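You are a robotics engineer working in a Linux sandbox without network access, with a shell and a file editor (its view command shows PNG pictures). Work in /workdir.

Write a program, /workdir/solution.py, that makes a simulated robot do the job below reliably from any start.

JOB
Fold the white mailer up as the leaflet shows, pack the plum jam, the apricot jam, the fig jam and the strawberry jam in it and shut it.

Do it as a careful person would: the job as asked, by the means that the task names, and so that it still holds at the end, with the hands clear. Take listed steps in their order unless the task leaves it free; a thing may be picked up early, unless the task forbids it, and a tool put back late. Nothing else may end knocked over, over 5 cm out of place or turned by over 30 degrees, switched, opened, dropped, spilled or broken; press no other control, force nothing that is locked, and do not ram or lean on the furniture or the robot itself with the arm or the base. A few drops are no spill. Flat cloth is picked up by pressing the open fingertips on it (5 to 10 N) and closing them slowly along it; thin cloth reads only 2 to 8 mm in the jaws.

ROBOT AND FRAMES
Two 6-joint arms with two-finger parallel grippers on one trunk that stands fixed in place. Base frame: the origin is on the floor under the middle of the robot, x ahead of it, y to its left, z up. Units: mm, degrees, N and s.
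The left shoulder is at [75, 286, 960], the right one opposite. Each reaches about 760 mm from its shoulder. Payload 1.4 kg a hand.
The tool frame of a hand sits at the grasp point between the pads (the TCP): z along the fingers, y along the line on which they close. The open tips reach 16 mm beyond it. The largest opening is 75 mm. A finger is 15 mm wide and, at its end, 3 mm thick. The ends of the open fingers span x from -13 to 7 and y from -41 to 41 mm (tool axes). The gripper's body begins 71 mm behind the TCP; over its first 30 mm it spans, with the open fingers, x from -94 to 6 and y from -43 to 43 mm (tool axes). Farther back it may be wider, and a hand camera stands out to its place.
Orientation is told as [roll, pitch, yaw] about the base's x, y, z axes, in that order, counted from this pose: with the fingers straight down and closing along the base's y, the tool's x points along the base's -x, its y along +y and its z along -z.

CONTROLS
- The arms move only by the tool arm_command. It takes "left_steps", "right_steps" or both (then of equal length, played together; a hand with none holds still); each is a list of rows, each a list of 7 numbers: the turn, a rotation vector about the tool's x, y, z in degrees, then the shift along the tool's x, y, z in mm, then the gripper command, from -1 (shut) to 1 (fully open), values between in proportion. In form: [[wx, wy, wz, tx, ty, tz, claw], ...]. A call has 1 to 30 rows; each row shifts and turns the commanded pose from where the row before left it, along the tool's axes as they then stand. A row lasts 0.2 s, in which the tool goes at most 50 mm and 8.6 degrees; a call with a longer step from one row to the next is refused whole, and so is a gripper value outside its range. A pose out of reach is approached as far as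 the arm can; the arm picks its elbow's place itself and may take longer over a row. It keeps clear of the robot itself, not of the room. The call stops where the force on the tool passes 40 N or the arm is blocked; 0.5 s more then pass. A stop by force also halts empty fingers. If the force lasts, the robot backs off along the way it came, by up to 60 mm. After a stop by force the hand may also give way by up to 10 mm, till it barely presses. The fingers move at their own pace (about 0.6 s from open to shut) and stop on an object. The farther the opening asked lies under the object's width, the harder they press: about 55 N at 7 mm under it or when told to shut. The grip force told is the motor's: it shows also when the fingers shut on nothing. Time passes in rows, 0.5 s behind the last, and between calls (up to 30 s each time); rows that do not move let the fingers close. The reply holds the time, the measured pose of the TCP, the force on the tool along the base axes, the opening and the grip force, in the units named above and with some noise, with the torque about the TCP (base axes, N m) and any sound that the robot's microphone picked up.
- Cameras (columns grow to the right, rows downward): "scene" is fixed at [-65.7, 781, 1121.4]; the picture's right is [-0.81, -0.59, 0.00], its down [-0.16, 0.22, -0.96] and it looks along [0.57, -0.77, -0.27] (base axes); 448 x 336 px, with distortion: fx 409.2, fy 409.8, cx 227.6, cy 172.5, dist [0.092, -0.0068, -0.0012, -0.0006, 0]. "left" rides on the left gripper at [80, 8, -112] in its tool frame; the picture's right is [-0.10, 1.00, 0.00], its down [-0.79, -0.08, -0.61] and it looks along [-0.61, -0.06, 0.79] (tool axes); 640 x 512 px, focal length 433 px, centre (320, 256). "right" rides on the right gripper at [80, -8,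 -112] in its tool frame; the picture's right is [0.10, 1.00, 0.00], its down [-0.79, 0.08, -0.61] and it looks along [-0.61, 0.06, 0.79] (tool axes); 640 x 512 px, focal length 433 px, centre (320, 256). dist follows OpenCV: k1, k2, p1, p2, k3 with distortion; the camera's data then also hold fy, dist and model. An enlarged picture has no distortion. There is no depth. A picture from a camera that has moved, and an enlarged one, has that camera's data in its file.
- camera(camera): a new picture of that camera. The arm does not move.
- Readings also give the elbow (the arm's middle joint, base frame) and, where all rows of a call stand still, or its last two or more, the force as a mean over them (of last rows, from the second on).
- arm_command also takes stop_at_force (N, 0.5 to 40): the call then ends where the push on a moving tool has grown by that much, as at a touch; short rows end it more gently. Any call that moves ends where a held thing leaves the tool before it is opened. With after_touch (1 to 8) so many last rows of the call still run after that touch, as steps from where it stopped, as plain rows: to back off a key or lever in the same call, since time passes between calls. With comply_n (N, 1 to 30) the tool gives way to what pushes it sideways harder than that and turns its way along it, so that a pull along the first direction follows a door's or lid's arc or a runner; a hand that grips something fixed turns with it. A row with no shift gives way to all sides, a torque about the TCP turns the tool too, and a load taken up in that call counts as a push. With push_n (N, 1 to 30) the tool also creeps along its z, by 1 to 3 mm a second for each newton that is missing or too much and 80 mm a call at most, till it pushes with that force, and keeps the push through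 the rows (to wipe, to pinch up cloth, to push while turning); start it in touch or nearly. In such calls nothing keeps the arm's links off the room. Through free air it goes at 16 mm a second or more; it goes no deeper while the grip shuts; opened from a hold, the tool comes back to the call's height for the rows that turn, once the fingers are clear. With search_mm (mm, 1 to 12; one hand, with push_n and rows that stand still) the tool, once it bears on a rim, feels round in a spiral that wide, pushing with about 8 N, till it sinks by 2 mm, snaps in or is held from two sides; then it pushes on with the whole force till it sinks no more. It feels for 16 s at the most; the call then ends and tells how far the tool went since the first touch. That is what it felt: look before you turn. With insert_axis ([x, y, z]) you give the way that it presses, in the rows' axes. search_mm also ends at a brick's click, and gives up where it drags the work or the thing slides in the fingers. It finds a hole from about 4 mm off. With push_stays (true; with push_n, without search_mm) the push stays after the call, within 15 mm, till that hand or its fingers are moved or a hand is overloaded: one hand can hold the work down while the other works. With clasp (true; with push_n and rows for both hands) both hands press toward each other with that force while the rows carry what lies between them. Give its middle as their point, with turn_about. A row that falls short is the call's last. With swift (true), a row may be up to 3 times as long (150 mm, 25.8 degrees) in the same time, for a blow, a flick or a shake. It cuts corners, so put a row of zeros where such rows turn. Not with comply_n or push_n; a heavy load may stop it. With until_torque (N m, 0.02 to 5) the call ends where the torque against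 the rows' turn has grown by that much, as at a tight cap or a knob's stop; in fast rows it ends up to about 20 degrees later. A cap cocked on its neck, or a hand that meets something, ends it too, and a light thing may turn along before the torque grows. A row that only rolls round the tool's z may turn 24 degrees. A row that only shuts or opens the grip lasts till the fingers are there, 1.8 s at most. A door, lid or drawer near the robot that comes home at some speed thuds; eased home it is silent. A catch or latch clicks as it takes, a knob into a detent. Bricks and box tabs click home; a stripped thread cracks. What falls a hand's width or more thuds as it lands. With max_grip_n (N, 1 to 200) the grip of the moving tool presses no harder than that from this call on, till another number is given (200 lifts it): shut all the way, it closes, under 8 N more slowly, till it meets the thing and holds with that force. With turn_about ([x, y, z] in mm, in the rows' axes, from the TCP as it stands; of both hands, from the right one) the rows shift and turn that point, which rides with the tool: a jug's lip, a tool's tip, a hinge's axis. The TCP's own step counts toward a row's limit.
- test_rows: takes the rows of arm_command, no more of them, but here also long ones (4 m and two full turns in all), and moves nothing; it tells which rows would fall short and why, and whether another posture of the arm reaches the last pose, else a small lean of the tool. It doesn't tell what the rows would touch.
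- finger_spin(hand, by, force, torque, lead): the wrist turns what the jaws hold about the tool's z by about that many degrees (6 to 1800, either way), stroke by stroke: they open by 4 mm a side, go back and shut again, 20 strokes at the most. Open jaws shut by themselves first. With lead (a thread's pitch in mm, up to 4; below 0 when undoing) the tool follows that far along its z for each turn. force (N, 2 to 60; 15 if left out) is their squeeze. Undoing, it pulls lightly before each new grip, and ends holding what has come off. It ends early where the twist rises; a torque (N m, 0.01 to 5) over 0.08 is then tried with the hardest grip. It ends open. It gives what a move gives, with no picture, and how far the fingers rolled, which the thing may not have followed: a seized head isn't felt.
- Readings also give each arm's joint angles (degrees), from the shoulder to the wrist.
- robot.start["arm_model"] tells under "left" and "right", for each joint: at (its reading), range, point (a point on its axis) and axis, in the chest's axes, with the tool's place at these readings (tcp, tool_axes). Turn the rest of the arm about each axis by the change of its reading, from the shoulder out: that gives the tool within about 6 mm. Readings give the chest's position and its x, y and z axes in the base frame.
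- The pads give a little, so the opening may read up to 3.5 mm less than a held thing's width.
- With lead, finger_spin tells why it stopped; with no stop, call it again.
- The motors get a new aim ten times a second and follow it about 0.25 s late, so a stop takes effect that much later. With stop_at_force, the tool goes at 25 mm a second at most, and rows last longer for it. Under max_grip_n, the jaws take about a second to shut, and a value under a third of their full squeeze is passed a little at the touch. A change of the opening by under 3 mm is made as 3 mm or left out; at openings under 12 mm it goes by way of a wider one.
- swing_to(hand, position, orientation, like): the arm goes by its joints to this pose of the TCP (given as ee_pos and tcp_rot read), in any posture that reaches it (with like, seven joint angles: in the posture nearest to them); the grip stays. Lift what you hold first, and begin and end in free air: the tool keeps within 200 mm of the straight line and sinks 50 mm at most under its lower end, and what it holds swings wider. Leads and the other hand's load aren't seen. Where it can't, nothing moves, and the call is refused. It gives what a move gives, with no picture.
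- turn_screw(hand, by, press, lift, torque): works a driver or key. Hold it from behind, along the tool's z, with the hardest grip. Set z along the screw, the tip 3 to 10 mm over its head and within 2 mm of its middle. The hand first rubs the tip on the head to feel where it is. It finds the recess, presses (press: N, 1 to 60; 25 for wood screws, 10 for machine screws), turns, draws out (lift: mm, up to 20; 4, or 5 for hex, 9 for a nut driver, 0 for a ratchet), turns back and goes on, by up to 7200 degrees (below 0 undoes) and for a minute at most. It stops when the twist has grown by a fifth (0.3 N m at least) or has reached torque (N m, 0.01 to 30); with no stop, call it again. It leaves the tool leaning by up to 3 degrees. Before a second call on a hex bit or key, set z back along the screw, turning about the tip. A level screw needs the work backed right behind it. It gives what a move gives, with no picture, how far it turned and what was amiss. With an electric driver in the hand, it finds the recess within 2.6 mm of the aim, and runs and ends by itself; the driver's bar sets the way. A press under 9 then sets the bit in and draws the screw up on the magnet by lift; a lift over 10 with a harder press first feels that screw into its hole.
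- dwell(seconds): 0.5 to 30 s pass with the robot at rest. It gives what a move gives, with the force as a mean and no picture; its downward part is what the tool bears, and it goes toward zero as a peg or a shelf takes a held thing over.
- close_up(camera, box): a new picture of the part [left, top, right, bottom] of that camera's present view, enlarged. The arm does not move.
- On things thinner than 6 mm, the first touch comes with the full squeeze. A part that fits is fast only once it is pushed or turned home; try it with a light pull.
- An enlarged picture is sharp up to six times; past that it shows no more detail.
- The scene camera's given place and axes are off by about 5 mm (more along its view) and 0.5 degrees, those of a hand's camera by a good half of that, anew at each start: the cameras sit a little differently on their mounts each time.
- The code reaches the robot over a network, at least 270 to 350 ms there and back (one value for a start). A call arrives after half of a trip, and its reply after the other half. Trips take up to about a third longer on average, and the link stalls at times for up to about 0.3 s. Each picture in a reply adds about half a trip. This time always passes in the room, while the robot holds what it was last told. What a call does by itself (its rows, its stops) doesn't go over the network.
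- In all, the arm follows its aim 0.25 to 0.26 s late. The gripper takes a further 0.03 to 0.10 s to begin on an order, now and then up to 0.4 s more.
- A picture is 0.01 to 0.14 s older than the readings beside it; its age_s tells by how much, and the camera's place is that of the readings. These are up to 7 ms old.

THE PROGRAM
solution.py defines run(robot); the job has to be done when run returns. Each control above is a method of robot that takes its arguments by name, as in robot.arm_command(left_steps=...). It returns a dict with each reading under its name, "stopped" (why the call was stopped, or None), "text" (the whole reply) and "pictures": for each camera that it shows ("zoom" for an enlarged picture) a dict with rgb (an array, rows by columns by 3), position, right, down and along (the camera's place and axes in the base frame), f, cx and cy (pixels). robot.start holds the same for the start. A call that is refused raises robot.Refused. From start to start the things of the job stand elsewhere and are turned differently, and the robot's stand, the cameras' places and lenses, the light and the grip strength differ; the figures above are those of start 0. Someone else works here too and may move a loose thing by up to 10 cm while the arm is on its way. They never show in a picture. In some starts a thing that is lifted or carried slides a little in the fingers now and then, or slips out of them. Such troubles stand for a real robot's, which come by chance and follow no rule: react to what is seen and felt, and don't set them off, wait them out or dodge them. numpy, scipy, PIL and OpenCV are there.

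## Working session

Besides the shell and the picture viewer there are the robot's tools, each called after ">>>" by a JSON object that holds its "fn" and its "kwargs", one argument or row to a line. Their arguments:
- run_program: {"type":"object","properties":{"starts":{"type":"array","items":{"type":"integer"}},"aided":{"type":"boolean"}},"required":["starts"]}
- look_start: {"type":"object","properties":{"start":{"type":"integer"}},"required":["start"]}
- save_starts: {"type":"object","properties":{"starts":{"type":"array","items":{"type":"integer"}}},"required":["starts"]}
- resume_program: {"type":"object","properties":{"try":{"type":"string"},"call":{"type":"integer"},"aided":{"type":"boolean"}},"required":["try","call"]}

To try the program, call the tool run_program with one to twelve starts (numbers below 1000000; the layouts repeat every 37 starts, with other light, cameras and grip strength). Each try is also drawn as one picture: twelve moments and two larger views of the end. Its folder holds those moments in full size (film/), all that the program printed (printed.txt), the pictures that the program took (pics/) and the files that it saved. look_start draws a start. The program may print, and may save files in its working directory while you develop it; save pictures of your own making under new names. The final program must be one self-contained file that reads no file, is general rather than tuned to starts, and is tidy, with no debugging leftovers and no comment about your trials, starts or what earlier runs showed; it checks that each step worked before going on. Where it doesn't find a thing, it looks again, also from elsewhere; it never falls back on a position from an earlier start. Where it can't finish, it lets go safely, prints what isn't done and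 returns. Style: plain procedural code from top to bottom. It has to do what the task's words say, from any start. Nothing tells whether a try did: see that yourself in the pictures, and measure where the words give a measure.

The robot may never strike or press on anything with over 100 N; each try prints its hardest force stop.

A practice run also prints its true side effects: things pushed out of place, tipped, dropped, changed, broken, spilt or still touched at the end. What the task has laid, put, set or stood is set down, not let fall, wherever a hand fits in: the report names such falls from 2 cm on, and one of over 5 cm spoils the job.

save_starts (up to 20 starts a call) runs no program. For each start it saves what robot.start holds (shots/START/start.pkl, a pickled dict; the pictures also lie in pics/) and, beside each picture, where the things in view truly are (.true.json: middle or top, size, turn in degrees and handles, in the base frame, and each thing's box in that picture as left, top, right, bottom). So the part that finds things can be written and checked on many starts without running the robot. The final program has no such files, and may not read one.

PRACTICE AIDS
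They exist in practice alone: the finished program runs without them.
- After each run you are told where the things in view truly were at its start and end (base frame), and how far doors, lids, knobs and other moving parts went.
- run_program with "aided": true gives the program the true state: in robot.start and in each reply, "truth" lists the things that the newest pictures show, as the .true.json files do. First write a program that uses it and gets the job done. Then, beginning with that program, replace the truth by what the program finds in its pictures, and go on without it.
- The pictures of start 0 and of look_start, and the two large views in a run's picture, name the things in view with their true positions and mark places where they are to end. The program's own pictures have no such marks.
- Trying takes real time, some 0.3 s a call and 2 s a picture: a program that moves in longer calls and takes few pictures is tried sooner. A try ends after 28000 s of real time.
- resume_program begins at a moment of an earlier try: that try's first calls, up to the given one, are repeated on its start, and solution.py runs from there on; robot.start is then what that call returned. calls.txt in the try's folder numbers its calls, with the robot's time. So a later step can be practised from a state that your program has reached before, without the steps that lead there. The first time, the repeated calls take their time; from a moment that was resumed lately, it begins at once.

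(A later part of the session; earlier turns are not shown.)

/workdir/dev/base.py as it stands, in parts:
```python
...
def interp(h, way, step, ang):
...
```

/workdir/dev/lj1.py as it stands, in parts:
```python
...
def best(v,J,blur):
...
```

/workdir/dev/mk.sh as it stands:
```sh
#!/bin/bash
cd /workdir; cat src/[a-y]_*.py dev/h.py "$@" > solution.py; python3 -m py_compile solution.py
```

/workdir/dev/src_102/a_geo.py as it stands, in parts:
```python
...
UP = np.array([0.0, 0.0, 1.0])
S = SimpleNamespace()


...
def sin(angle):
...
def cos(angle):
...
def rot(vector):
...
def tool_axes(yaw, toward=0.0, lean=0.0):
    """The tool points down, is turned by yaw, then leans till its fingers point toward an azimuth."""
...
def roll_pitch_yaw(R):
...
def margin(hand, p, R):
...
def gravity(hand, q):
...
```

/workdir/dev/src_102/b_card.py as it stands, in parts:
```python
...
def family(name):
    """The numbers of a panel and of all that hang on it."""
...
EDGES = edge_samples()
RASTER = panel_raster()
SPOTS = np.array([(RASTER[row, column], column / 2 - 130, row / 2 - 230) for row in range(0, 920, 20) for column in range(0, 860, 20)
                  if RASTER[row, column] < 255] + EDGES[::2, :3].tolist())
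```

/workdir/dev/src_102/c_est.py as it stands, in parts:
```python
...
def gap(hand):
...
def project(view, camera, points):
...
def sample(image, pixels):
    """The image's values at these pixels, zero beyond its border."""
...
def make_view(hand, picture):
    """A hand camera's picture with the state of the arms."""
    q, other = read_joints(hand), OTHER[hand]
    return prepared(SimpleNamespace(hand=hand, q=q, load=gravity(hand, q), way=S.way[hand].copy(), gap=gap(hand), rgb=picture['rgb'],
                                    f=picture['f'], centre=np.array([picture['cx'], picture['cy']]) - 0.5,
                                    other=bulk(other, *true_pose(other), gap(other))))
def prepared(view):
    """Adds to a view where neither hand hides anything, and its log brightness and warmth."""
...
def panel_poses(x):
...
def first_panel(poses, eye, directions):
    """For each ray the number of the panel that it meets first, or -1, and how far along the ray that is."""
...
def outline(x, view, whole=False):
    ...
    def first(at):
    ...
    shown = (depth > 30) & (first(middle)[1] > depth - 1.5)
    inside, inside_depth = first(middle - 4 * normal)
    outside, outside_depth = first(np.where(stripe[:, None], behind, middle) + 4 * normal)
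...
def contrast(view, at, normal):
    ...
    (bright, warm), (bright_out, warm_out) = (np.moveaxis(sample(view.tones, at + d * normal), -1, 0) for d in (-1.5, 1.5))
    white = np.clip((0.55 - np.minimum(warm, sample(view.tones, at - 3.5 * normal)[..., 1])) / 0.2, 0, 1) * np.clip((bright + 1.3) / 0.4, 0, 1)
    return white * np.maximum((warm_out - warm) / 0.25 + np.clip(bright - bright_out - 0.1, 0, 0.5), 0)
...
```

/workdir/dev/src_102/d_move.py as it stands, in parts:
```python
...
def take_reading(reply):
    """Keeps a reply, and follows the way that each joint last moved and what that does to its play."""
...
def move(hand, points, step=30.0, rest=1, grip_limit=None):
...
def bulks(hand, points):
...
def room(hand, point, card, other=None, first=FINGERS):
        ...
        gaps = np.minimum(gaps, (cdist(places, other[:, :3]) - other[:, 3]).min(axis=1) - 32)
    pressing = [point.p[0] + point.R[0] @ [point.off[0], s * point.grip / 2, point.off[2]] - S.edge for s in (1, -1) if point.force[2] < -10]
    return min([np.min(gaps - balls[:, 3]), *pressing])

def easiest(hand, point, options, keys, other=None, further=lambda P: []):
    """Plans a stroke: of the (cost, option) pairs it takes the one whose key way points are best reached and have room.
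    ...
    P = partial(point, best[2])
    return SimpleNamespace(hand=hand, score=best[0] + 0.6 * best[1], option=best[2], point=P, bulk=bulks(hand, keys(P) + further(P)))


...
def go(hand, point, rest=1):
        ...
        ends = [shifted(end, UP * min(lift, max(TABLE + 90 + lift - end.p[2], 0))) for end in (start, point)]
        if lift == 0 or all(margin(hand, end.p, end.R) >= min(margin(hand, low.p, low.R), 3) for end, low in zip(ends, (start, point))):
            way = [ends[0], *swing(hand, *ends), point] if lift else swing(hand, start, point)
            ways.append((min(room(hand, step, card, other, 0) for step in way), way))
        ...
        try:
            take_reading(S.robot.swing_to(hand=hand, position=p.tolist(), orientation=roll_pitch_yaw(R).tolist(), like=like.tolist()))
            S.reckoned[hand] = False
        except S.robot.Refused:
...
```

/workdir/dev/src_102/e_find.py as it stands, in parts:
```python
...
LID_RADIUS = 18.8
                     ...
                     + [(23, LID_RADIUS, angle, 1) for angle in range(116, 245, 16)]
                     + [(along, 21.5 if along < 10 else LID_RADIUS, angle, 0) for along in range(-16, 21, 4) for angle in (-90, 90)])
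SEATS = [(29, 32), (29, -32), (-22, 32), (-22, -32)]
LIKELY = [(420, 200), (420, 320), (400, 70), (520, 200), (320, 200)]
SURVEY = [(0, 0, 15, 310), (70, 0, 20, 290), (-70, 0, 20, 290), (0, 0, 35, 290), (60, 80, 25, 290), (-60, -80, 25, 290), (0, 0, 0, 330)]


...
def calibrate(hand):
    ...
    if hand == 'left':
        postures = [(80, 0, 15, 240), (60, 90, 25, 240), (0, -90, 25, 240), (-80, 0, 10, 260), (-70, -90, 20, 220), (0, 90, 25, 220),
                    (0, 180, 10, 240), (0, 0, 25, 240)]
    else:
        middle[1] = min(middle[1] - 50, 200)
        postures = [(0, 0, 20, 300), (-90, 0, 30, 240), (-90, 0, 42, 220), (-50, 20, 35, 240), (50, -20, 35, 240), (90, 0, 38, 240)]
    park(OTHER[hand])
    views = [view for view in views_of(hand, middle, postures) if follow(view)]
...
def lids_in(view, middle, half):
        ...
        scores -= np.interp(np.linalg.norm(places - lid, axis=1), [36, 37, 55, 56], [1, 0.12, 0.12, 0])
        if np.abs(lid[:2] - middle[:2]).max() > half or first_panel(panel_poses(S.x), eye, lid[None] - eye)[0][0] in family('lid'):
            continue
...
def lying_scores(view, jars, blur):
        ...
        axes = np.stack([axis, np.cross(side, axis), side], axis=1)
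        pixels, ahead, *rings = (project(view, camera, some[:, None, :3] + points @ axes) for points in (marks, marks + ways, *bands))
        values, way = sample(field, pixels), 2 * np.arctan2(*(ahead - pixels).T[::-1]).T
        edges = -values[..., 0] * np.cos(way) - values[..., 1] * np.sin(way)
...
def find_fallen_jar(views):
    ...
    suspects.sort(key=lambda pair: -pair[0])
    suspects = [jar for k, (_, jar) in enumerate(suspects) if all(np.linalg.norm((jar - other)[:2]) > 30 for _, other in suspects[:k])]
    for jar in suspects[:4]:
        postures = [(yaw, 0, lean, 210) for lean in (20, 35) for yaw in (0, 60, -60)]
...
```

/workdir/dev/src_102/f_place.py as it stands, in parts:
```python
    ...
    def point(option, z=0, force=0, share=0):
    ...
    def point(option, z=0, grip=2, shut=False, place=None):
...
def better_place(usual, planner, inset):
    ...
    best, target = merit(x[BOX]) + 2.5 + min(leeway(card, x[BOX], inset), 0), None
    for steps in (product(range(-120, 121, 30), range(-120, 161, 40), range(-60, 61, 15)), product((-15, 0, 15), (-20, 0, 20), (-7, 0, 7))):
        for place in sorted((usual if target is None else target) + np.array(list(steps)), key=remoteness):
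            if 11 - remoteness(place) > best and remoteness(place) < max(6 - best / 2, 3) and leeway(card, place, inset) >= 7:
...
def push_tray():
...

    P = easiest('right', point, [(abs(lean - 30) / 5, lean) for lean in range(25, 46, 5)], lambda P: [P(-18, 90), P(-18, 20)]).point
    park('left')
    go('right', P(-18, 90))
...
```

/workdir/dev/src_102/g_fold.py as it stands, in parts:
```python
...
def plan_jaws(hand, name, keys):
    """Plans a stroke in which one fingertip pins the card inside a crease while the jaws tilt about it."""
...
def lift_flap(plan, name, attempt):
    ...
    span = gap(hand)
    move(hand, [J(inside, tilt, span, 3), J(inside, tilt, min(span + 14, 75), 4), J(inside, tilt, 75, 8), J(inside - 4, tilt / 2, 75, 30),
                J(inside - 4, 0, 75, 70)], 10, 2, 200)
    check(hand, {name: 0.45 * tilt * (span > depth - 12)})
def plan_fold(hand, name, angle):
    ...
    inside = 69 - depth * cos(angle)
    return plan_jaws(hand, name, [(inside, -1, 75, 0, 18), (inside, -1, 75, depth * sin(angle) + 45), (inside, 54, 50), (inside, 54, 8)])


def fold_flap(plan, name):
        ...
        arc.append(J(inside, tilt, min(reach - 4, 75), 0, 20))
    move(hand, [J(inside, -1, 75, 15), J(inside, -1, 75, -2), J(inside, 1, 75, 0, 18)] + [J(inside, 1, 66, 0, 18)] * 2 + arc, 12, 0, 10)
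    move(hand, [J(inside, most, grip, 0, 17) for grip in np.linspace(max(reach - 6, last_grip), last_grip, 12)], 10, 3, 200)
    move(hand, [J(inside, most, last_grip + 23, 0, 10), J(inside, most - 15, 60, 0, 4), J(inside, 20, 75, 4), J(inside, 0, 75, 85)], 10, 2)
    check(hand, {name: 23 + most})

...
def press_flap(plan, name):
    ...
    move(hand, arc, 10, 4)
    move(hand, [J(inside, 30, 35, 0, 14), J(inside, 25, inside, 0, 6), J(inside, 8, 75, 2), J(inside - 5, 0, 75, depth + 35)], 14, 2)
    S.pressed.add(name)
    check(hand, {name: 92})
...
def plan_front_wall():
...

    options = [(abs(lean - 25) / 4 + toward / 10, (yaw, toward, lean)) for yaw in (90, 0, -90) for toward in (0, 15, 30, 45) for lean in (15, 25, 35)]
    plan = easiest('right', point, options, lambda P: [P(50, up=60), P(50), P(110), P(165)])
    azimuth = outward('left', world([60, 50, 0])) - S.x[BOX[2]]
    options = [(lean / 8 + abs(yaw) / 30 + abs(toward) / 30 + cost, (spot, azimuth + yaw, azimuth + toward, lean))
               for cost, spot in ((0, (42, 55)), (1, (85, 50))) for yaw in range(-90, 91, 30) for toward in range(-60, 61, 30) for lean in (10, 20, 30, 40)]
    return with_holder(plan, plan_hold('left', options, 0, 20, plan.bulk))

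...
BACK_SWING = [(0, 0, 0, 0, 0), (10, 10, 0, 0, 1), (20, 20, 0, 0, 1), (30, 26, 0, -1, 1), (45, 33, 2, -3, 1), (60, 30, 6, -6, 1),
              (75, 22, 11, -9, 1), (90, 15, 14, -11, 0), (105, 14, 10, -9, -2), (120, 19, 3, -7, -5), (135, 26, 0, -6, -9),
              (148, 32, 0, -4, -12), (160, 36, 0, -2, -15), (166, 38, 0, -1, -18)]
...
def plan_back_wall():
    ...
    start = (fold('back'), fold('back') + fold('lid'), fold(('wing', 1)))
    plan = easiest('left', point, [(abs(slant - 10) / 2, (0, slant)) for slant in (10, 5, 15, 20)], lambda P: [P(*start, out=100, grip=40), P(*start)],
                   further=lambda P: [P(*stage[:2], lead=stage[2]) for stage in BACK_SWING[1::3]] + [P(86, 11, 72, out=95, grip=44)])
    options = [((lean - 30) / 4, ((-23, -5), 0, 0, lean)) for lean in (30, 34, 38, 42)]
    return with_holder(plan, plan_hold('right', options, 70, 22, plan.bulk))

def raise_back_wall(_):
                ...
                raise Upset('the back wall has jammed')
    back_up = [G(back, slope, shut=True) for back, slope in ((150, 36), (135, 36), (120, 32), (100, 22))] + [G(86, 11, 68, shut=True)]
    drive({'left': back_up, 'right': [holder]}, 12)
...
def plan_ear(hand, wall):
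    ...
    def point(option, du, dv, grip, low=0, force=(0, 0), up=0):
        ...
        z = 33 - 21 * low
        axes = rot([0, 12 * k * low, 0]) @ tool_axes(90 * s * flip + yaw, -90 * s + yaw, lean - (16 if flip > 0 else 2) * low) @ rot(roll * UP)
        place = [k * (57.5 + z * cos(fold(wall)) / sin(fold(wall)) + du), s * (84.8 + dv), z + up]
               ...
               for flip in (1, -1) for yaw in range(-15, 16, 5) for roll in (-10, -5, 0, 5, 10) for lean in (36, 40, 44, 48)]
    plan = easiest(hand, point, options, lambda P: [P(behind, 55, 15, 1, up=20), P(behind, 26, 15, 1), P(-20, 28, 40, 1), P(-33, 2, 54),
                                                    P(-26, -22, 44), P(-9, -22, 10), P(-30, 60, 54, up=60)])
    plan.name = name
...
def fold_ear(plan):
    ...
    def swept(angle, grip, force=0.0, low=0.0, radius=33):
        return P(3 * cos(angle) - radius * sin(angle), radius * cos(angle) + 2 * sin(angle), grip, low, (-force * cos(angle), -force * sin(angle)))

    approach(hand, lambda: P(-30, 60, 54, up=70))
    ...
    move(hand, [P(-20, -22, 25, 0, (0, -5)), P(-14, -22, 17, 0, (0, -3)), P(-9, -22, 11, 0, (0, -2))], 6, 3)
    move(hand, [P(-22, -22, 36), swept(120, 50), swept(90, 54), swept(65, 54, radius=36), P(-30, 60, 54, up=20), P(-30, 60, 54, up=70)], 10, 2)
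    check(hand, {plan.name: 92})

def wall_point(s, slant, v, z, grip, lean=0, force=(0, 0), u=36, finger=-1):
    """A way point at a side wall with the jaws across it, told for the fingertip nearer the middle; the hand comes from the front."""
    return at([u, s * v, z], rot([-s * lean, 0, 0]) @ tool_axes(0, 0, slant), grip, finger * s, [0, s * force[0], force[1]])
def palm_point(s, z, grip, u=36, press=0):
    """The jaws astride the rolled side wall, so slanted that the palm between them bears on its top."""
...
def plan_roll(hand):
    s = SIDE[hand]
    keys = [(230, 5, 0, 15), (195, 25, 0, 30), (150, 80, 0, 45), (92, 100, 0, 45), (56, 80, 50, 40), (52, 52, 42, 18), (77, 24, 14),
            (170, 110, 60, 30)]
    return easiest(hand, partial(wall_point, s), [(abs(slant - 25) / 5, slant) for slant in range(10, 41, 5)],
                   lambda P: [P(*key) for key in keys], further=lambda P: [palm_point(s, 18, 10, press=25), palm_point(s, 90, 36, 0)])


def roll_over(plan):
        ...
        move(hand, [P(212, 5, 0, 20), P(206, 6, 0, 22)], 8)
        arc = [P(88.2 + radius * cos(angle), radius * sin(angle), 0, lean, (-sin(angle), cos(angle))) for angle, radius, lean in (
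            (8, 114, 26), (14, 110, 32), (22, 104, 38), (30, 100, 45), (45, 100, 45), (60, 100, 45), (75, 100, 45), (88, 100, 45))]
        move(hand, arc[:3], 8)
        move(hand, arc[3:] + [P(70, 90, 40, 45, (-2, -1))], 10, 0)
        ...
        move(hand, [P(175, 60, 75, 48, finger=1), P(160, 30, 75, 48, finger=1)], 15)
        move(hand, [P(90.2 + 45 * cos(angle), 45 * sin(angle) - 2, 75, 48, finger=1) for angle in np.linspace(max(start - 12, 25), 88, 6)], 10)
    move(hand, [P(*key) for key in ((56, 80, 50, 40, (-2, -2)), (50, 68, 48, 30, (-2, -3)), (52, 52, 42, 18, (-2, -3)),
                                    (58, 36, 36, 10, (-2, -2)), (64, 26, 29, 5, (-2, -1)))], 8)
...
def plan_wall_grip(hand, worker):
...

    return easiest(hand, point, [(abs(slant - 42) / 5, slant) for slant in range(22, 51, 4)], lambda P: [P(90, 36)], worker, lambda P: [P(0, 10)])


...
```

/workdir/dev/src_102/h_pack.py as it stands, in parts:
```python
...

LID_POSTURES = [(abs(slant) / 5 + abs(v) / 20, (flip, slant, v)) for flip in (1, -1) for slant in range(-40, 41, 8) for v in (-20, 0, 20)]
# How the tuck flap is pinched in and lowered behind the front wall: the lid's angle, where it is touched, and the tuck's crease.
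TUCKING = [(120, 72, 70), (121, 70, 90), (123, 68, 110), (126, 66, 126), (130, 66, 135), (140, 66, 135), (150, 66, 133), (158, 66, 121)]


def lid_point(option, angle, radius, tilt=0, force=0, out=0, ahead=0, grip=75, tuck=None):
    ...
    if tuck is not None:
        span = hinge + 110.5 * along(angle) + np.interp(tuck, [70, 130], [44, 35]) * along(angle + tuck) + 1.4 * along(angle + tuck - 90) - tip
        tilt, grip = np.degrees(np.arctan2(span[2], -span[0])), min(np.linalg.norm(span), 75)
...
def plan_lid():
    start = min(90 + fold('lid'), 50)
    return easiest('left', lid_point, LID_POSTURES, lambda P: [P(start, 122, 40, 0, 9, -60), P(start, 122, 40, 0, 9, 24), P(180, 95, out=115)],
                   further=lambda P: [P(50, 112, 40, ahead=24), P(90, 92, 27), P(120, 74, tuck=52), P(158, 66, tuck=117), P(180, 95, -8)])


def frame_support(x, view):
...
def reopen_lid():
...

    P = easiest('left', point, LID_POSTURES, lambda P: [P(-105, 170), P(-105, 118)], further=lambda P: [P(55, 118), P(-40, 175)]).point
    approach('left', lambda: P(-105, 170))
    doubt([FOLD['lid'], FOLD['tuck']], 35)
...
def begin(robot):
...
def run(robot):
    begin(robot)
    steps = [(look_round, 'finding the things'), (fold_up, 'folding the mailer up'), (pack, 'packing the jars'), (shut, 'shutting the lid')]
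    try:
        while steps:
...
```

```bash
cd /workdir && cat > dev/wrap.py <<'EOF'
import re
R = {
'a_geo': [
('''S = SimpleNamespace()
''', '''S = SimpleNamespace()    # all that is known about the robot and the job; begin() sets it up
'''),
],
'b_card': [
('''SPOTS = np.array([(RASTER[row, column], column / 2 - 130, row / 2 - 230) for row in range(0, 920, 20) for column in range(0, 860, 20)
                  if RASTER[row, column] < 255] + EDGES[::2, :3].tolist())''',
'''SPOTS = np.array([(RASTER[row, column], column / 2 - 130, row / 2 - 230) for row in range(0, 920, 20)
                  for column in range(0, 860, 20) if RASTER[row, column] < 255] + EDGES[::2, :3].tolist())'''),
],
'c_est': [
('''    return prepared(SimpleNamespace(hand=hand, q=q, load=gravity(hand, q), way=S.way[hand].copy(), gap=gap(hand), rgb=picture['rgb'],
                                    f=picture['f'], centre=np.array([picture['cx'], picture['cy']]) - 0.5,''',
'''    return prepared(SimpleNamespace(hand=hand, q=q, load=gravity(hand, q), way=S.way[hand].copy(), gap=gap(hand),
                                    rgb=picture['rgb'], f=picture['f'], centre=np.array([picture['cx'], picture['cy']]) - 0.5,'''),
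('''    inside, inside_depth = first(middle - 4 * normal)''', '''    inside = first(middle - 4 * normal)[0]'''),
('''    white = np.clip((0.55 - np.minimum(warm, sample(view.tones, at - 3.5 * normal)[..., 1])) / 0.2, 0, 1) * np.clip((bright + 1.3) / 0.4, 0, 1)''',
'''    white = (np.clip((0.55 - np.minimum(warm, sample(view.tones, at - 3.5 * normal)[..., 1])) / 0.2, 0, 1)
             * np.clip((bright + 1.3) / 0.4, 0, 1))'''),
],
'd_move': [
('''    pressing = [point.p[0] + point.R[0] @ [point.off[0], s * point.grip / 2, point.off[2]] - S.edge for s in (1, -1) if point.force[2] < -10]''',
'''    pressing = [point.p[0] + point.R[0] @ [point.off[0], s * point.grip / 2, point.off[2]] - S.edge
                for s in (1, -1) if point.force[2] < -10]'''),
('''    return SimpleNamespace(hand=hand, score=best[0] + 0.6 * best[1], option=best[2], point=P, bulk=bulks(hand, keys(P) + further(P)))''',
'''    return SimpleNamespace(hand=hand, score=best[0] + 0.6 * best[1], option=best[2], point=P,
                           bulk=bulks(hand, keys(P) + further(P)))'''),
('''        if lift == 0 or all(margin(hand, end.p, end.R) >= min(margin(hand, low.p, low.R), 3) for end, low in zip(ends, (start, point))):''',
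'''        if lift == 0 or all(margin(hand, end.p, end.R) >= min(margin(hand, low.p, low.R), 3)
                            for end, low in zip(ends, (start, point))):'''),
('''            take_reading(S.robot.swing_to(hand=hand, position=p.tolist(), orientation=roll_pitch_yaw(R).tolist(), like=like.tolist()))''',
'''            take_reading(S.robot.swing_to(hand=hand, position=p.tolist(), orientation=roll_pitch_yaw(R).tolist(),
                                          like=like.tolist()))'''),
],
'e_find': [
('''                     + [(along, 21.5 if along < 10 else LID_RADIUS, angle, 0) for along in range(-16, 21, 4) for angle in (-90, 90)])''',
'''                     + [(along, 21.5 if along < 10 else LID_RADIUS, angle, 0)
                        for along in range(-16, 21, 4) for angle in (-90, 90)])'''),
('''SURVEY = [(0, 0, 15, 310), (70, 0, 20, 290), (-70, 0, 20, 290), (0, 0, 35, 290), (60, 80, 25, 290), (-60, -80, 25, 290), (0, 0, 0, 330)]''',
'''SURVEY = [(0, 0, 15, 310), (70, 0, 20, 290), (-70, 0, 20, 290), (0, 0, 35, 290), (60, 80, 25, 290), (-60, -80, 25, 290),
          (0, 0, 0, 330)]'''),
('''        postures = [(80, 0, 15, 240), (60, 90, 25, 240), (0, -90, 25, 240), (-80, 0, 10, 260), (-70, -90, 20, 220), (0, 90, 25, 220),
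                    (0, 180, 10, 240), (0, 0, 25, 240)]''',
'''        postures = [(80, 0, 15, 240), (60, 90, 25, 240), (0, -90, 25, 240), (-80, 0, 10, 260), (-70, -90, 20, 220),
                    (0, 90, 25, 220), (0, 180, 10, 240), (0, 0, 25, 240)]'''),
('''        postures = [(0, 0, 20, 300), (-90, 0, 30, 240), (-90, 0, 42, 220), (-50, 20, 35, 240), (50, -20, 35, 240), (90, 0, 38, 240)]''',
'''        postures = [(0, 0, 20, 300), (-90, 0, 30, 240), (-90, 0, 42, 220), (-50, 20, 35, 240), (50, -20, 35, 240),
                    (90, 0, 38, 240)]'''),
('''        if np.abs(lid[:2] - middle[:2]).max() > half or first_panel(panel_poses(S.x), eye, lid[None] - eye)[0][0] in family('lid'):''',
'''        if (np.abs(lid[:2] - middle[:2]).max() > half
                or first_panel(panel_poses(S.x), eye, lid[None] - eye)[0][0] in family('lid')):'''),
('''        pixels, ahead, *rings = (project(view, camera, some[:, None, :3] + points @ axes) for points in (marks, marks + ways, *bands))''',
'''        pixels, ahead, *rings = (project(view, camera, some[:, None, :3] + points @ axes)
                                 for points in (marks, marks + ways, *bands))'''),
('''    suspects = [jar for k, (_, jar) in enumerate(suspects) if all(np.linalg.norm((jar - other)[:2]) > 30 for _, other in suspects[:k])]''',
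'''    suspects = [jar for k, (_, jar) in enumerate(suspects)
                if all(np.linalg.norm((jar - other)[:2]) > 30 for _, other in suspects[:k])]'''),
],
'f_place': [
('''    for steps in (product(range(-120, 121, 30), range(-120, 161, 40), range(-60, 61, 15)), product((-15, 0, 15), (-20, 0, 20), (-7, 0, 7))):''',
'''    for steps in (product(range(-120, 121, 30), range(-120, 161, 40), range(-60, 61, 15)),
                  product((-15, 0, 15), (-20, 0, 20), (-7, 0, 7))):'''),
('''    P = easiest('right', point, [(abs(lean - 30) / 5, lean) for lean in range(25, 46, 5)], lambda P: [P(-18, 90), P(-18, 20)]).point''',
'''    P = easiest('right', point, [(abs(lean - 30) / 5, lean) for lean in range(25, 46, 5)],
                lambda P: [P(-18, 90), P(-18, 20)]).point'''),
],
'g_fold': [
('''    move(hand, [J(inside, tilt, span, 3), J(inside, tilt, min(span + 14, 75), 4), J(inside, tilt, 75, 8), J(inside - 4, tilt / 2, 75, 30),
                J(inside - 4, 0, 75, 70)], 10, 2, 200)''',
'''    move(hand, [J(inside, tilt, span, 3), J(inside, tilt, min(span + 14, 75), 4), J(inside, tilt, 75, 8),
                J(inside - 4, tilt / 2, 75, 30), J(inside - 4, 0, 75, 70)], 10, 2, 200)'''),
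('''    return plan_jaws(hand, name, [(inside, -1, 75, 0, 18), (inside, -1, 75, depth * sin(angle) + 45), (inside, 54, 50), (inside, 54, 8)])''',
'''    return plan_jaws(hand, name, [(inside, -1, 75, 0, 18), (inside, -1, 75, depth * sin(angle) + 45), (inside, 54, 50),
                                  (inside, 54, 8)])'''),
('''    move(hand, [J(inside, -1, 75, 15), J(inside, -1, 75, -2), J(inside, 1, 75, 0, 18)] + [J(inside, 1, 66, 0, 18)] * 2 + arc, 12, 0, 10)''',
'''    move(hand, [J(inside, -1, 75, 15), J(inside, -1, 75, -2), J(inside, 1, 75, 0, 18)] + [J(inside, 1, 66, 0, 18)] * 2 + arc,
         12, 0, 10)'''),
('''    move(hand, [J(inside, most, last_grip + 23, 0, 10), J(inside, most - 15, 60, 0, 4), J(inside, 20, 75, 4), J(inside, 0, 75, 85)], 10, 2)''',
'''    move(hand, [J(inside, most, last_grip + 23, 0, 10), J(inside, most - 15, 60, 0, 4), J(inside, 20, 75, 4),
                J(inside, 0, 75, 85)], 10, 2)'''),
('''    move(hand, [J(inside, 30, 35, 0, 14), J(inside, 25, inside, 0, 6), J(inside, 8, 75, 2), J(inside - 5, 0, 75, depth + 35)], 14, 2)''',
'''    move(hand, [J(inside, 30, 35, 0, 14), J(inside, 25, inside, 0, 6), J(inside, 8, 75, 2), J(inside - 5, 0, 75, depth + 35)],
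         14, 2)'''),
('''    options = [(abs(lean - 25) / 4 + toward / 10, (yaw, toward, lean)) for yaw in (90, 0, -90) for toward in (0, 15, 30, 45) for lean in (15, 25, 35)]''',
'''    options = [(abs(lean - 25) / 4 + toward / 10, (yaw, toward, lean))
               for yaw in (90, 0, -90) for toward in (0, 15, 30, 45) for lean in (15, 25, 35)]'''),
('''               for cost, spot in ((0, (42, 55)), (1, (85, 50))) for yaw in range(-90, 91, 30) for toward in range(-60, 61, 30) for lean in (10, 20, 30, 40)]''',
'''               for cost, spot in ((0, (42, 55)), (1, (85, 50))) for yaw in range(-90, 91, 30)
               for toward in range(-60, 61, 30) for lean in (10, 20, 30, 40)]'''),
('''    plan = easiest('left', point, [(abs(slant - 10) / 2, (0, slant)) for slant in (10, 5, 15, 20)], lambda P: [P(*start, out=100, grip=40), P(*start)],
                   further=lambda P: [P(*stage[:2], lead=stage[2]) for stage in BACK_SWING[1::3]] + [P(86, 11, 72, out=95, grip=44)])''',
'''    plan = easiest('left', point, [(abs(slant - 10) / 2, (0, slant)) for slant in (10, 5, 15, 20)],
                   lambda P: [P(*start, out=100, grip=40), P(*start)],
                   further=lambda P: [P(*stage[:2], lead=stage[2]) for stage in BACK_SWING[1::3]]
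                   + [P(86, 11, 72, out=95, grip=44)])'''),
('''    back_up = [G(back, slope, shut=True) for back, slope in ((150, 36), (135, 36), (120, 32), (100, 22))] + [G(86, 11, 68, shut=True)]''',
'''    back_up = ([G(back, slope, shut=True) for back, slope in ((150, 36), (135, 36), (120, 32), (100, 22))]
               + [G(86, 11, 68, shut=True)])'''),
('''        axes = rot([0, 12 * k * low, 0]) @ tool_axes(90 * s * flip + yaw, -90 * s + yaw, lean - (16 if flip > 0 else 2) * low) @ rot(roll * UP)''',
'''        axes = (rot([0, 12 * k * low, 0]) @ tool_axes(90 * s * flip + yaw, -90 * s + yaw, lean - (16 if flip > 0 else 2) * low)
                @ rot(roll * UP))'''),
('''    plan = easiest(hand, point, options, lambda P: [P(behind, 55, 15, 1, up=20), P(behind, 26, 15, 1), P(-20, 28, 40, 1), P(-33, 2, 54),
                                                    P(-26, -22, 44), P(-9, -22, 10), P(-30, 60, 54, up=60)])''',
'''    plan = easiest(hand, point, options, lambda P: [P(behind, 55, 15, 1, up=20), P(behind, 26, 15, 1), P(-20, 28, 40, 1),
                                                    P(-33, 2, 54), P(-26, -22, 44), P(-9, -22, 10), P(-30, 60, 54, up=60)])'''),
('''        return P(3 * cos(angle) - radius * sin(angle), radius * cos(angle) + 2 * sin(angle), grip, low, (-force * cos(angle), -force * sin(angle)))''',
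'''        return P(3 * cos(angle) - radius * sin(angle), radius * cos(angle) + 2 * sin(angle), grip, low,
                 (-force * cos(angle), -force * sin(angle)))'''),
('''    move(hand, [P(-22, -22, 36), swept(120, 50), swept(90, 54), swept(65, 54, radius=36), P(-30, 60, 54, up=20), P(-30, 60, 54, up=70)], 10, 2)''',
'''    move(hand, [P(-22, -22, 36), swept(120, 50), swept(90, 54), swept(65, 54, radius=36), P(-30, 60, 54, up=20),
                P(-30, 60, 54, up=70)], 10, 2)'''),
('''    """A way point at a side wall with the jaws across it, told for the fingertip nearer the middle; the hand comes from the front."""''',
'''    """A way point with the jaws across a side wall, told for the fingertip nearer the middle; the hand comes from the front."""'''),
('''    keys = [(230, 5, 0, 15), (195, 25, 0, 30), (150, 80, 0, 45), (92, 100, 0, 45), (56, 80, 50, 40), (52, 52, 42, 18), (77, 24, 14),
            (170, 110, 60, 30)]''',
'''    keys = [(230, 5, 0, 15), (195, 25, 0, 30), (150, 80, 0, 45), (92, 100, 0, 45), (56, 80, 50, 40), (52, 52, 42, 18),
            (77, 24, 14), (170, 110, 60, 30)]'''),
('''                   lambda P: [P(*key) for key in keys], further=lambda P: [palm_point(s, 18, 10, press=25), palm_point(s, 90, 36, 0)])''',
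'''                   lambda P: [P(*key) for key in keys],
                   further=lambda P: [palm_point(s, 18, 10, press=25), palm_point(s, 90, 36, 0)])'''),
('''        arc = [P(88.2 + radius * cos(angle), radius * sin(angle), 0, lean, (-sin(angle), cos(angle))) for angle, radius, lean in (
            (8, 114, 26), (14, 110, 32), (22, 104, 38), (30, 100, 45), (45, 100, 45), (60, 100, 45), (75, 100, 45), (88, 100, 45))]''',
'''        arc = [P(88.2 + radius * cos(angle), radius * sin(angle), 0, lean, (-sin(angle), cos(angle)))
               for angle, radius, lean in ((8, 114, 26), (14, 110, 32), (22, 104, 38), (30, 100, 45), (45, 100, 45),
                                           (60, 100, 45), (75, 100, 45), (88, 100, 45))]'''),
('''        move(hand, [P(90.2 + 45 * cos(angle), 45 * sin(angle) - 2, 75, 48, finger=1) for angle in np.linspace(max(start - 12, 25), 88, 6)], 10)''',
'''        move(hand, [P(90.2 + 45 * cos(angle), 45 * sin(angle) - 2, 75, 48, finger=1)
                    for angle in np.linspace(max(start - 12, 25), 88, 6)], 10)'''),
('''    return easiest(hand, point, [(abs(slant - 42) / 5, slant) for slant in range(22, 51, 4)], lambda P: [P(90, 36)], worker, lambda P: [P(0, 10)])''',
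'''    return easiest(hand, point, [(abs(slant - 42) / 5, slant) for slant in range(22, 51, 4)], lambda P: [P(90, 36)], worker,
                   lambda P: [P(0, 10)])'''),
],
'h_pack': [
('''LID_POSTURES = [(abs(slant) / 5 + abs(v) / 20, (flip, slant, v)) for flip in (1, -1) for slant in range(-40, 41, 8) for v in (-20, 0, 20)]''',
'''LID_POSTURES = [(abs(slant) / 5 + abs(v) / 20, (flip, slant, v))
                for flip in (1, -1) for slant in range(-40, 41, 8) for v in (-20, 0, 20)]'''),
('''TUCKING = [(120, 72, 70), (121, 70, 90), (123, 68, 110), (126, 66, 126), (130, 66, 135), (140, 66, 135), (150, 66, 133), (158, 66, 121)]''',
'''TUCKING = [(120, 72, 70), (121, 70, 90), (123, 68, 110), (126, 66, 126), (130, 66, 135), (140, 66, 135), (150, 66, 133),
           (158, 66, 121)]'''),
('''        span = hinge + 110.5 * along(angle) + np.interp(tuck, [70, 130], [44, 35]) * along(angle + tuck) + 1.4 * along(angle + tuck - 90) - tip''',
'''        span = (hinge + 110.5 * along(angle) + np.interp(tuck, [70, 130], [44, 35]) * along(angle + tuck)
                + 1.4 * along(angle + tuck - 90) - tip)'''),
('''    return easiest('left', lid_point, LID_POSTURES, lambda P: [P(start, 122, 40, 0, 9, -60), P(start, 122, 40, 0, 9, 24), P(180, 95, out=115)],
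                   further=lambda P: [P(50, 112, 40, ahead=24), P(90, 92, 27), P(120, 74, tuck=52), P(158, 66, tuck=117), P(180, 95, -8)])''',
'''    return easiest('left', lid_point, LID_POSTURES,
                   lambda P: [P(start, 122, 40, 0, 9, -60), P(start, 122, 40, 0, 9, 24), P(180, 95, out=115)],
                   further=lambda P: [P(50, 112, 40, ahead=24), P(90, 92, 27), P(120, 74, tuck=52), P(158, 66, tuck=117),
                                      P(180, 95, -8)])'''),
('''    P = easiest('left', point, LID_POSTURES, lambda P: [P(-105, 170), P(-105, 118)], further=lambda P: [P(55, 118), P(-40, 175)]).point''',
'''    P = easiest('left', point, LID_POSTURES, lambda P: [P(-105, 170), P(-105, 118)],
                further=lambda P: [P(55, 118), P(-40, 175)]).point'''),
('''    steps = [(look_round, 'finding the things'), (fold_up, 'folding the mailer up'), (pack, 'packing the jars'), (shut, 'shutting the lid')]''',
'''    steps = [(look_round, 'finding the things'), (fold_up, 'folding the mailer up'), (pack, 'packing the jars'),
             (shut, 'shutting the lid')]'''),
],
}
for name, pairs in R.items():
    path = f'src/{name}.py'
    s = open(path).read()
    for a, b in pairs:
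        assert s.count(a) == 1, (name, a[:80], s.count(a))
        s = s.replace(a, b)
    open(path, 'w').write(s)
EOF
python3 dev/wrap.py && awk 'length>130{print FILENAME": "FNR": "length}' src/*.py
python3 - <<'EOF'
import ast,glob,difflib
a=ast.unparse(ast.parse(''.join(open(f).read() for f in sorted(glob.glob('/workdir/dev/src_102/*.py')))))
b=ast.unparse(ast.parse(''.join(open(f).read() for f in sorted(glob.glob('/workdir/src/*.py')))))
for l in difflib.unified_diff(a.split('\n'),b.split('\n'),lineterm='',n=0): print(l)
EOF
cat dev/h.py
```

```text
--- 
+++ 
@@ -381 +381 @@
-    inside, inside_depth = first(middle - 4 * normal)
+    inside = first(middle - 4 * normal)[0]
@@ -1440 +1440 @@
-    """A way point at a side wall with the jaws across it, told for the fingertip nearer the middle; the hand comes from the front."""
+    """A way point with the jaws across a side wall, told for the fingertip nearer the middle; the hand comes from the front."""


# ---- dev harness
import pickle, time, traceback
np.set_printoptions(precision=1,suppress=True,linewidth=220)
LOG=open('log.txt','w')
D=SimpleNamespace(shares=[],n=0,T={},fresh=set(),verbose=True)
def say(*a): print(*a,file=LOG,flush=True)
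SHORT={'front wall':'front','back wall':'back','lid':'lid','tuck flap':'tuck'}
for _n,_s in (('left',1),('right',-1)):
    for _a,_b in (('outer wall','outer'),('wall top','top'),('inner wall','inner'),('front ear','front ear'),('back ear','back ear'),('lid wing','wing')): SHORT[f'{_n} {_a}']=(_b,_s)
LONG={v:'white mailer '+k for k,v in SHORT.items()}
def nm(k): return k if isinstance(k,str) else ''.join(w[0] for w in k[0].split())+'.LR'[k[1]]
def tfolds(): return {SHORT[n[13:]]:t['now'] for n,t in D.T.items() if 'now' in t and n[13:] in SHORT}
def tbox():
    m=D.T.get('white mailer')
    return None if m is None else np.array([*m['centre'][:2],m['yaw']+90])
def tstate():
    m=D.T.get('white mailer')
    if m is None: return ''
    return ' '.join(f'{nm(k)}={v:.0f}' for k,v in tfolds().items() if abs(v)>1.5 and LONG[k] in D.fresh and k not in getattr(S,'locked',()))+f" B{tbox()}"+(f" tilt{m['tilt']} z{m['centre'][2]}" if m['tilt'] else '')
def local(p):
    o,A=box_frame(S.x); return (p-o)@A
class Spy:
    def __init__(s,r): s.r=r; s.Refused=getattr(r,'Refused',Exception); s.start=r.start; s.eat(r.start)
    def eat(s,r):
        if 'truth' in r: D.fresh={t['name'] for t in r['truth']}
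        for t in r.get('truth',[]): D.T[t['name']]=t
    def __getattr__(s,k):
        def f(**a):
            try: r=getattr(s.r,k)(**a)
            except s.Refused as e: say('   !! refused',k,str(e)[:200]); raise
            D.n+=1; s.eat(r)
            for l in r['text'].split('\n'):
                if k=='arm_command' and l.strip() and not l.startswith(('left_','right_','chest','clock')) and 'joints allow' not in l and 'stops so far' not in l and ('held thing' not in l or S.carrying): say('   !!',D.n,l[:150],*([r['left_contact_force'],r['right_contact_force']] if 'limit' in l else []))
            return r
        return f
def st(tag='',*hands):
    o=[]
    for h in hands:
        p,R=true_pose(h); A=box_frame(S.x)[1]
        o+=[h[0],local(p+TIP*R[:,2]).round(),'F',(np.array(S.reading[h+'_contact_force'])@A).round(),'g',gap(h),round(squeeze(h))]
    say('  .',D.n,tag,*o,tstate())
def snap(size=110,at=(0,0,50)):
    print('snap',file=open('snaps.txt','a')); p=D.scene
    d=world(at)-p['position']; u=p['cx']+p['f']*(d@p['right'])/(d@p['along']); v=p['cy']+p['f']*(d@p['down'])/(d@p['along'])
    h=size*p['f']/(d@p['along'])
    S.robot.close_up(camera='scene',box=[int(max(0,u-h*4/3)),int(max(0,v-h)),int(min(448,u+h*4/3)),int(min(336,v+h))])
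def checkpoint(name):
    pickle.dump(({k:v for k,v in vars(S).items() if k!='robot'},vars(D)),open(f'cp_{name}.pkl','wb'))
def resume(robot,tr,name):
    a,b=pickle.load(open(f'/workdir/runs/{tr}/cp_{name}.pkl','rb'))
    S.pressed=set(WINGS); vars(S).update(a); vars(D).update(b); S.robot=Spy(robot)
def _safe(f,/,*a,**k):
    try: f(*a,**k)
    except Exception: say('   ?? harness',traceback.format_exc()[-300:])
def _wrap(name,before=None,after=None):
    f=globals()[name]
    def g(*a,**k):
        if before: _safe(before,*a,**k)
        r=f(*a,**k)
        if after: _safe(after,r,*a,**k)
        return r
    globals()[name]=g
def _desc(a):
    if isinstance(a,SimpleNamespace): return f"{a.hand[0]} {a.score:.0f} {np.round(a.option,0).tolist() if not any(isinstance(o,tuple) for o in np.atleast_1d(np.array(a.option,object))) else [o if isinstance(o,tuple) else round(o) for o in a.option]}"
    return nm(a) if isinstance(a,tuple) and isinstance(a[0],str) else str(a)
def _title(n):
    def f(*a,**k):
        if not S.holding and not S.carrying: checkpoint(D.n)
        say(f"== {D.n} t{S.reading.get('clock',0):.0f}",n,*map(_desc,[*a,*k.values()]),S.x[BOX].round())
    return f
for _n in 'slide drag lift_flap fold_flap press_flap hold_down grip_wall raise_front_wall raise_back_wall fold_ear roll_over latch close_side pack_jar square_wing reopen_lid shut_lid recover find_jars check_seats push_tray stand_up fold_up pack shut'.split(): _wrap(_n,_title(_n))
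def _looked(v,hand):
    if v is not None: pickle.dump((dict(vars(v),tones=None,clear=None),S.x,S.P,tbox(),tfolds(),D.T),open(f'v{D.n:03d}.pkl','wb'))
_wrap('look',None,_looked)
_wrap('fit_view',None,lambda r,*a,**k: D.shares.append(round(float(r),2)))
def _bf0(v,*a): D.shares=[]; D.l0=local(true_pose(v.hand)[0]); D.unsure=[n for n in CREASES if spread(n)>3]
def _bf1(r,v,*a):
    T=tfolds(); say('  fit',D.n,v.hand[0],D.shares,'' if r else 'FAILED','moved',(local(true_pose(v.hand)[0])-D.l0).round(),*(['off',(S.x[BOX]-tbox()).round()] if tbox() is not None else []),
        *[f"{nm(n)}={fold(n):.0f}~{spread(n):.0f}/{T.get(n,np.nan):.0f}{'' if LONG[n] in D.fresh else '?'}"+('WRONG' if LONG[n] in D.fresh and spread(n)<5 and abs(T[n]-fold(n))>6 else '') for n in CREASES if n in D.unsure or (LONG[n] in D.fresh and abs(T.get(n,0)-fold(n))>6 and n not in S.locked)])
_wrap('best_fit',_bf0,_bf1)
_wrap('drive',None,lambda r,ways,*a,**k: st('',*[h for h in ways if S.aim[h].p[2]<TABLE+getattr(D,"zlog",130) or S.carrying]) if any(S.aim[h].p[2]<TABLE+getattr(D,"zlog",130) for h in ways) or S.carrying else None)
_wrap('set_jaws',None,lambda r,h,*a,**k: st('jaws',h))
_wrap('lids_in',None,lambda r,*a,**k: say('  lids',D.n,*[l.round() for l in r],'true',*[np.array(t['centre']) for n,t in D.T.items() if n.endswith(' jam') and 'goal' not in n and n in D.fresh]))
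_wrap('lying_near',None,lambda r,v,j,h,t: h and say('  lying',D.n,round(r[0],2),r[1].round(),*[(t['centre'],t['tilt']) for n,t in D.T.items() if n.endswith(' jam') and 'goal' not in n and n in D.fresh and t['tilt']]))
_wrap('check_seats',None,lambda r: say('  free',S.free))
_wrap('lid_near',None,lambda r,*a: say('  lid near',r))
_wrap('carry',lambda s,*a: say('  carry',s.args))
_wrap('table_edge_in',None,lambda r,v: say('  edge in',D.n,v.hand[0],r))
_wrap('locate',None,lambda r,*a: say('  located',D.n,S.x[BOX],tstate()))
_wrap('find_table_edge',None,lambda r,*a: say('  edge',r))
_wrap('check_lid',None,lambda r: say('  lid seen at',fold('lid'),tstate()))
def _ups(s,*a): Exception.__init__(s,*a); say('   !! UPSET',D.n,*a,'in',[f.name for f in traceback.extract_stack()[-8:-1] if f.name not in('g','<lambda>')])
Upset.__init__=_ups
Unfinished.__init__=lambda s,*a:(Exception.__init__(s,*a),say('   !! UNFINISHED',D.n,*a))[0]
_run=run
def run(robot):
    D.scene={k:v for k,v in robot.start['pictures']['scene'].items() if k!='rgb'}
    try: _run(Spy(robot))
    except Exception: say('   !! ERROR',traceback.format_exc())
    say('== end',D.n,S.reading.get('clock'),tstate())
```

```bash
cd /workdir && dev/mk.sh && timeout 500 python3 dev/dry.py 0 9 27 2>&1 | tail -8; cat src/*.py > solution.py && python3 -m py_compile solution.py && tail -c 200 solution.py | od -c | tail -3 && wc solution.py && grep -n -B3 '^# ------' solution.py | head -80
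```

```text
0 e236 f681 t964 cpu8 >365,195,12 >350,195,12 >360,185,62 >390,160,22 >390,195,0 >400,100,52 lid:10
9 e286 f787 t950 cpu10 >365,195,12 >350,195,12 >360,185,62 >390,180,22 >375,195,-7 >400,100,52 lid:10
27 e336 f781 t1013 cpu37 >381,255,-11 >385,260,30 >381,205,69 >405,240,30 [_safe r thing] PUSH-21 >390,215,-15 >390,150,10 >441,160,37 >441,120,67 lid:11
0000260       '   .   '   )  \n                   c   l   e   a   r   _
0000300   h   a   n   d   s   (   )  \n
0000310
  2207  14212 102162 solution.py
26-    """A step of the job could not be done."""
27-
28-
29:# ---------------------------------------------------------------- geometry
--
66-    return np.degrees([np.arctan2(M[2, 1], M[2, 2]), -np.arcsin(M[2, 0]), np.arctan2(M[1, 0], M[0, 0])])
67-
68-
69:# ---------------------------------------------------------------- the arms
--
147-    return np.degrees(np.arctan2(point[1] - 300 * SIDE[hand], point[0] - 60))
148-
149-
150:# ---------------------------------------------------------------- the mailer
--
245-                  for column in range(0, 860, 20) if RASTER[row, column] < 255] + EDGES[::2, :3].tolist())
246-
247-
248:# ---------------------------------------------------------------- what is known, and how well
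--
341-    return (posterior + posterior.T) / 2
342-
343-
344:# ---------------------------------------------------------------- pictures
--
633-    return S.x is not x
634-
635-
636:# ---------------------------------------------------------------- moving
--
777-    send({hand: [[0.0] * 6 + [claw(S.aim[hand])]] * 7}, 200)
778-
779-
780:# ---------------------------------------------------------------- choosing postures and ways
--
902-            pass
903-
904-
905:# ---------------------------------------------------------------- finding things
--
1194-        if best > 0.47 and sum(score > 0.42 and np.abs(wrapped(seen - jar)).max() < 20 for score, seen in fits) >= 2:
1195-            return jar
1196-    raise Unfinished('a jar was not found')
1197:# ---------------------------------------------------------------- trying again, and putting the mailer where a stroke can be done
--
1379-    return plan
1380-
1381-
1382:# ---------------------------------------------------------------- creasing flaps that lie flat
--
1537-    raise_flap('tuck', 60, (360, 185, 62))
1538-
1539-
1540:# ---------------------------------------------------------------- the front and the back wall
--
1660-    survey('left', ['back', 'lid'])
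1661-
1662-
1663:# ---------------------------------------------------------------- the sides
--
1899-    square_wings()
1900-
1901-
1902:# ---------------------------------------------------------------- packing
--
2049-    until(lambda: not S.free, pack_jar, 'not all the jars are in the mailer', 16)
2050-
2051-
2052:# ---------------------------------------------------------------- shutting
--
2166-    until(lambda: fold('lid') > 88.5, shut_lid, 'the lid does not stay shut')
2167-
2168-
2169:# ---------------------------------------------------------------- the job
```

```bash
cd /workdir && printf '\n\n' >> src/e_find.py && cat src/*.py > solution.py && python3 -m py_compile solution.py && sed -n 1194,1201p solution.py && cp -r src dev/src_103 && md5sum solution.py
```

```text
        if best > 0.47 and sum(score > 0.42 and np.abs(wrapped(seen - jar)).max() < 20 for score, seen in fits) >= 2:
            return jar
    raise Unfinished('a jar was not found')


# ---------------------------------------------------------------- trying again, and putting the mailer where a stroke can be done

# The flaps that can be raised from flat: a point on the crease, the way that the flap lies from there, and its depth.
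d09388af947ee6b769e9946b6c8dc377  solution.py
```

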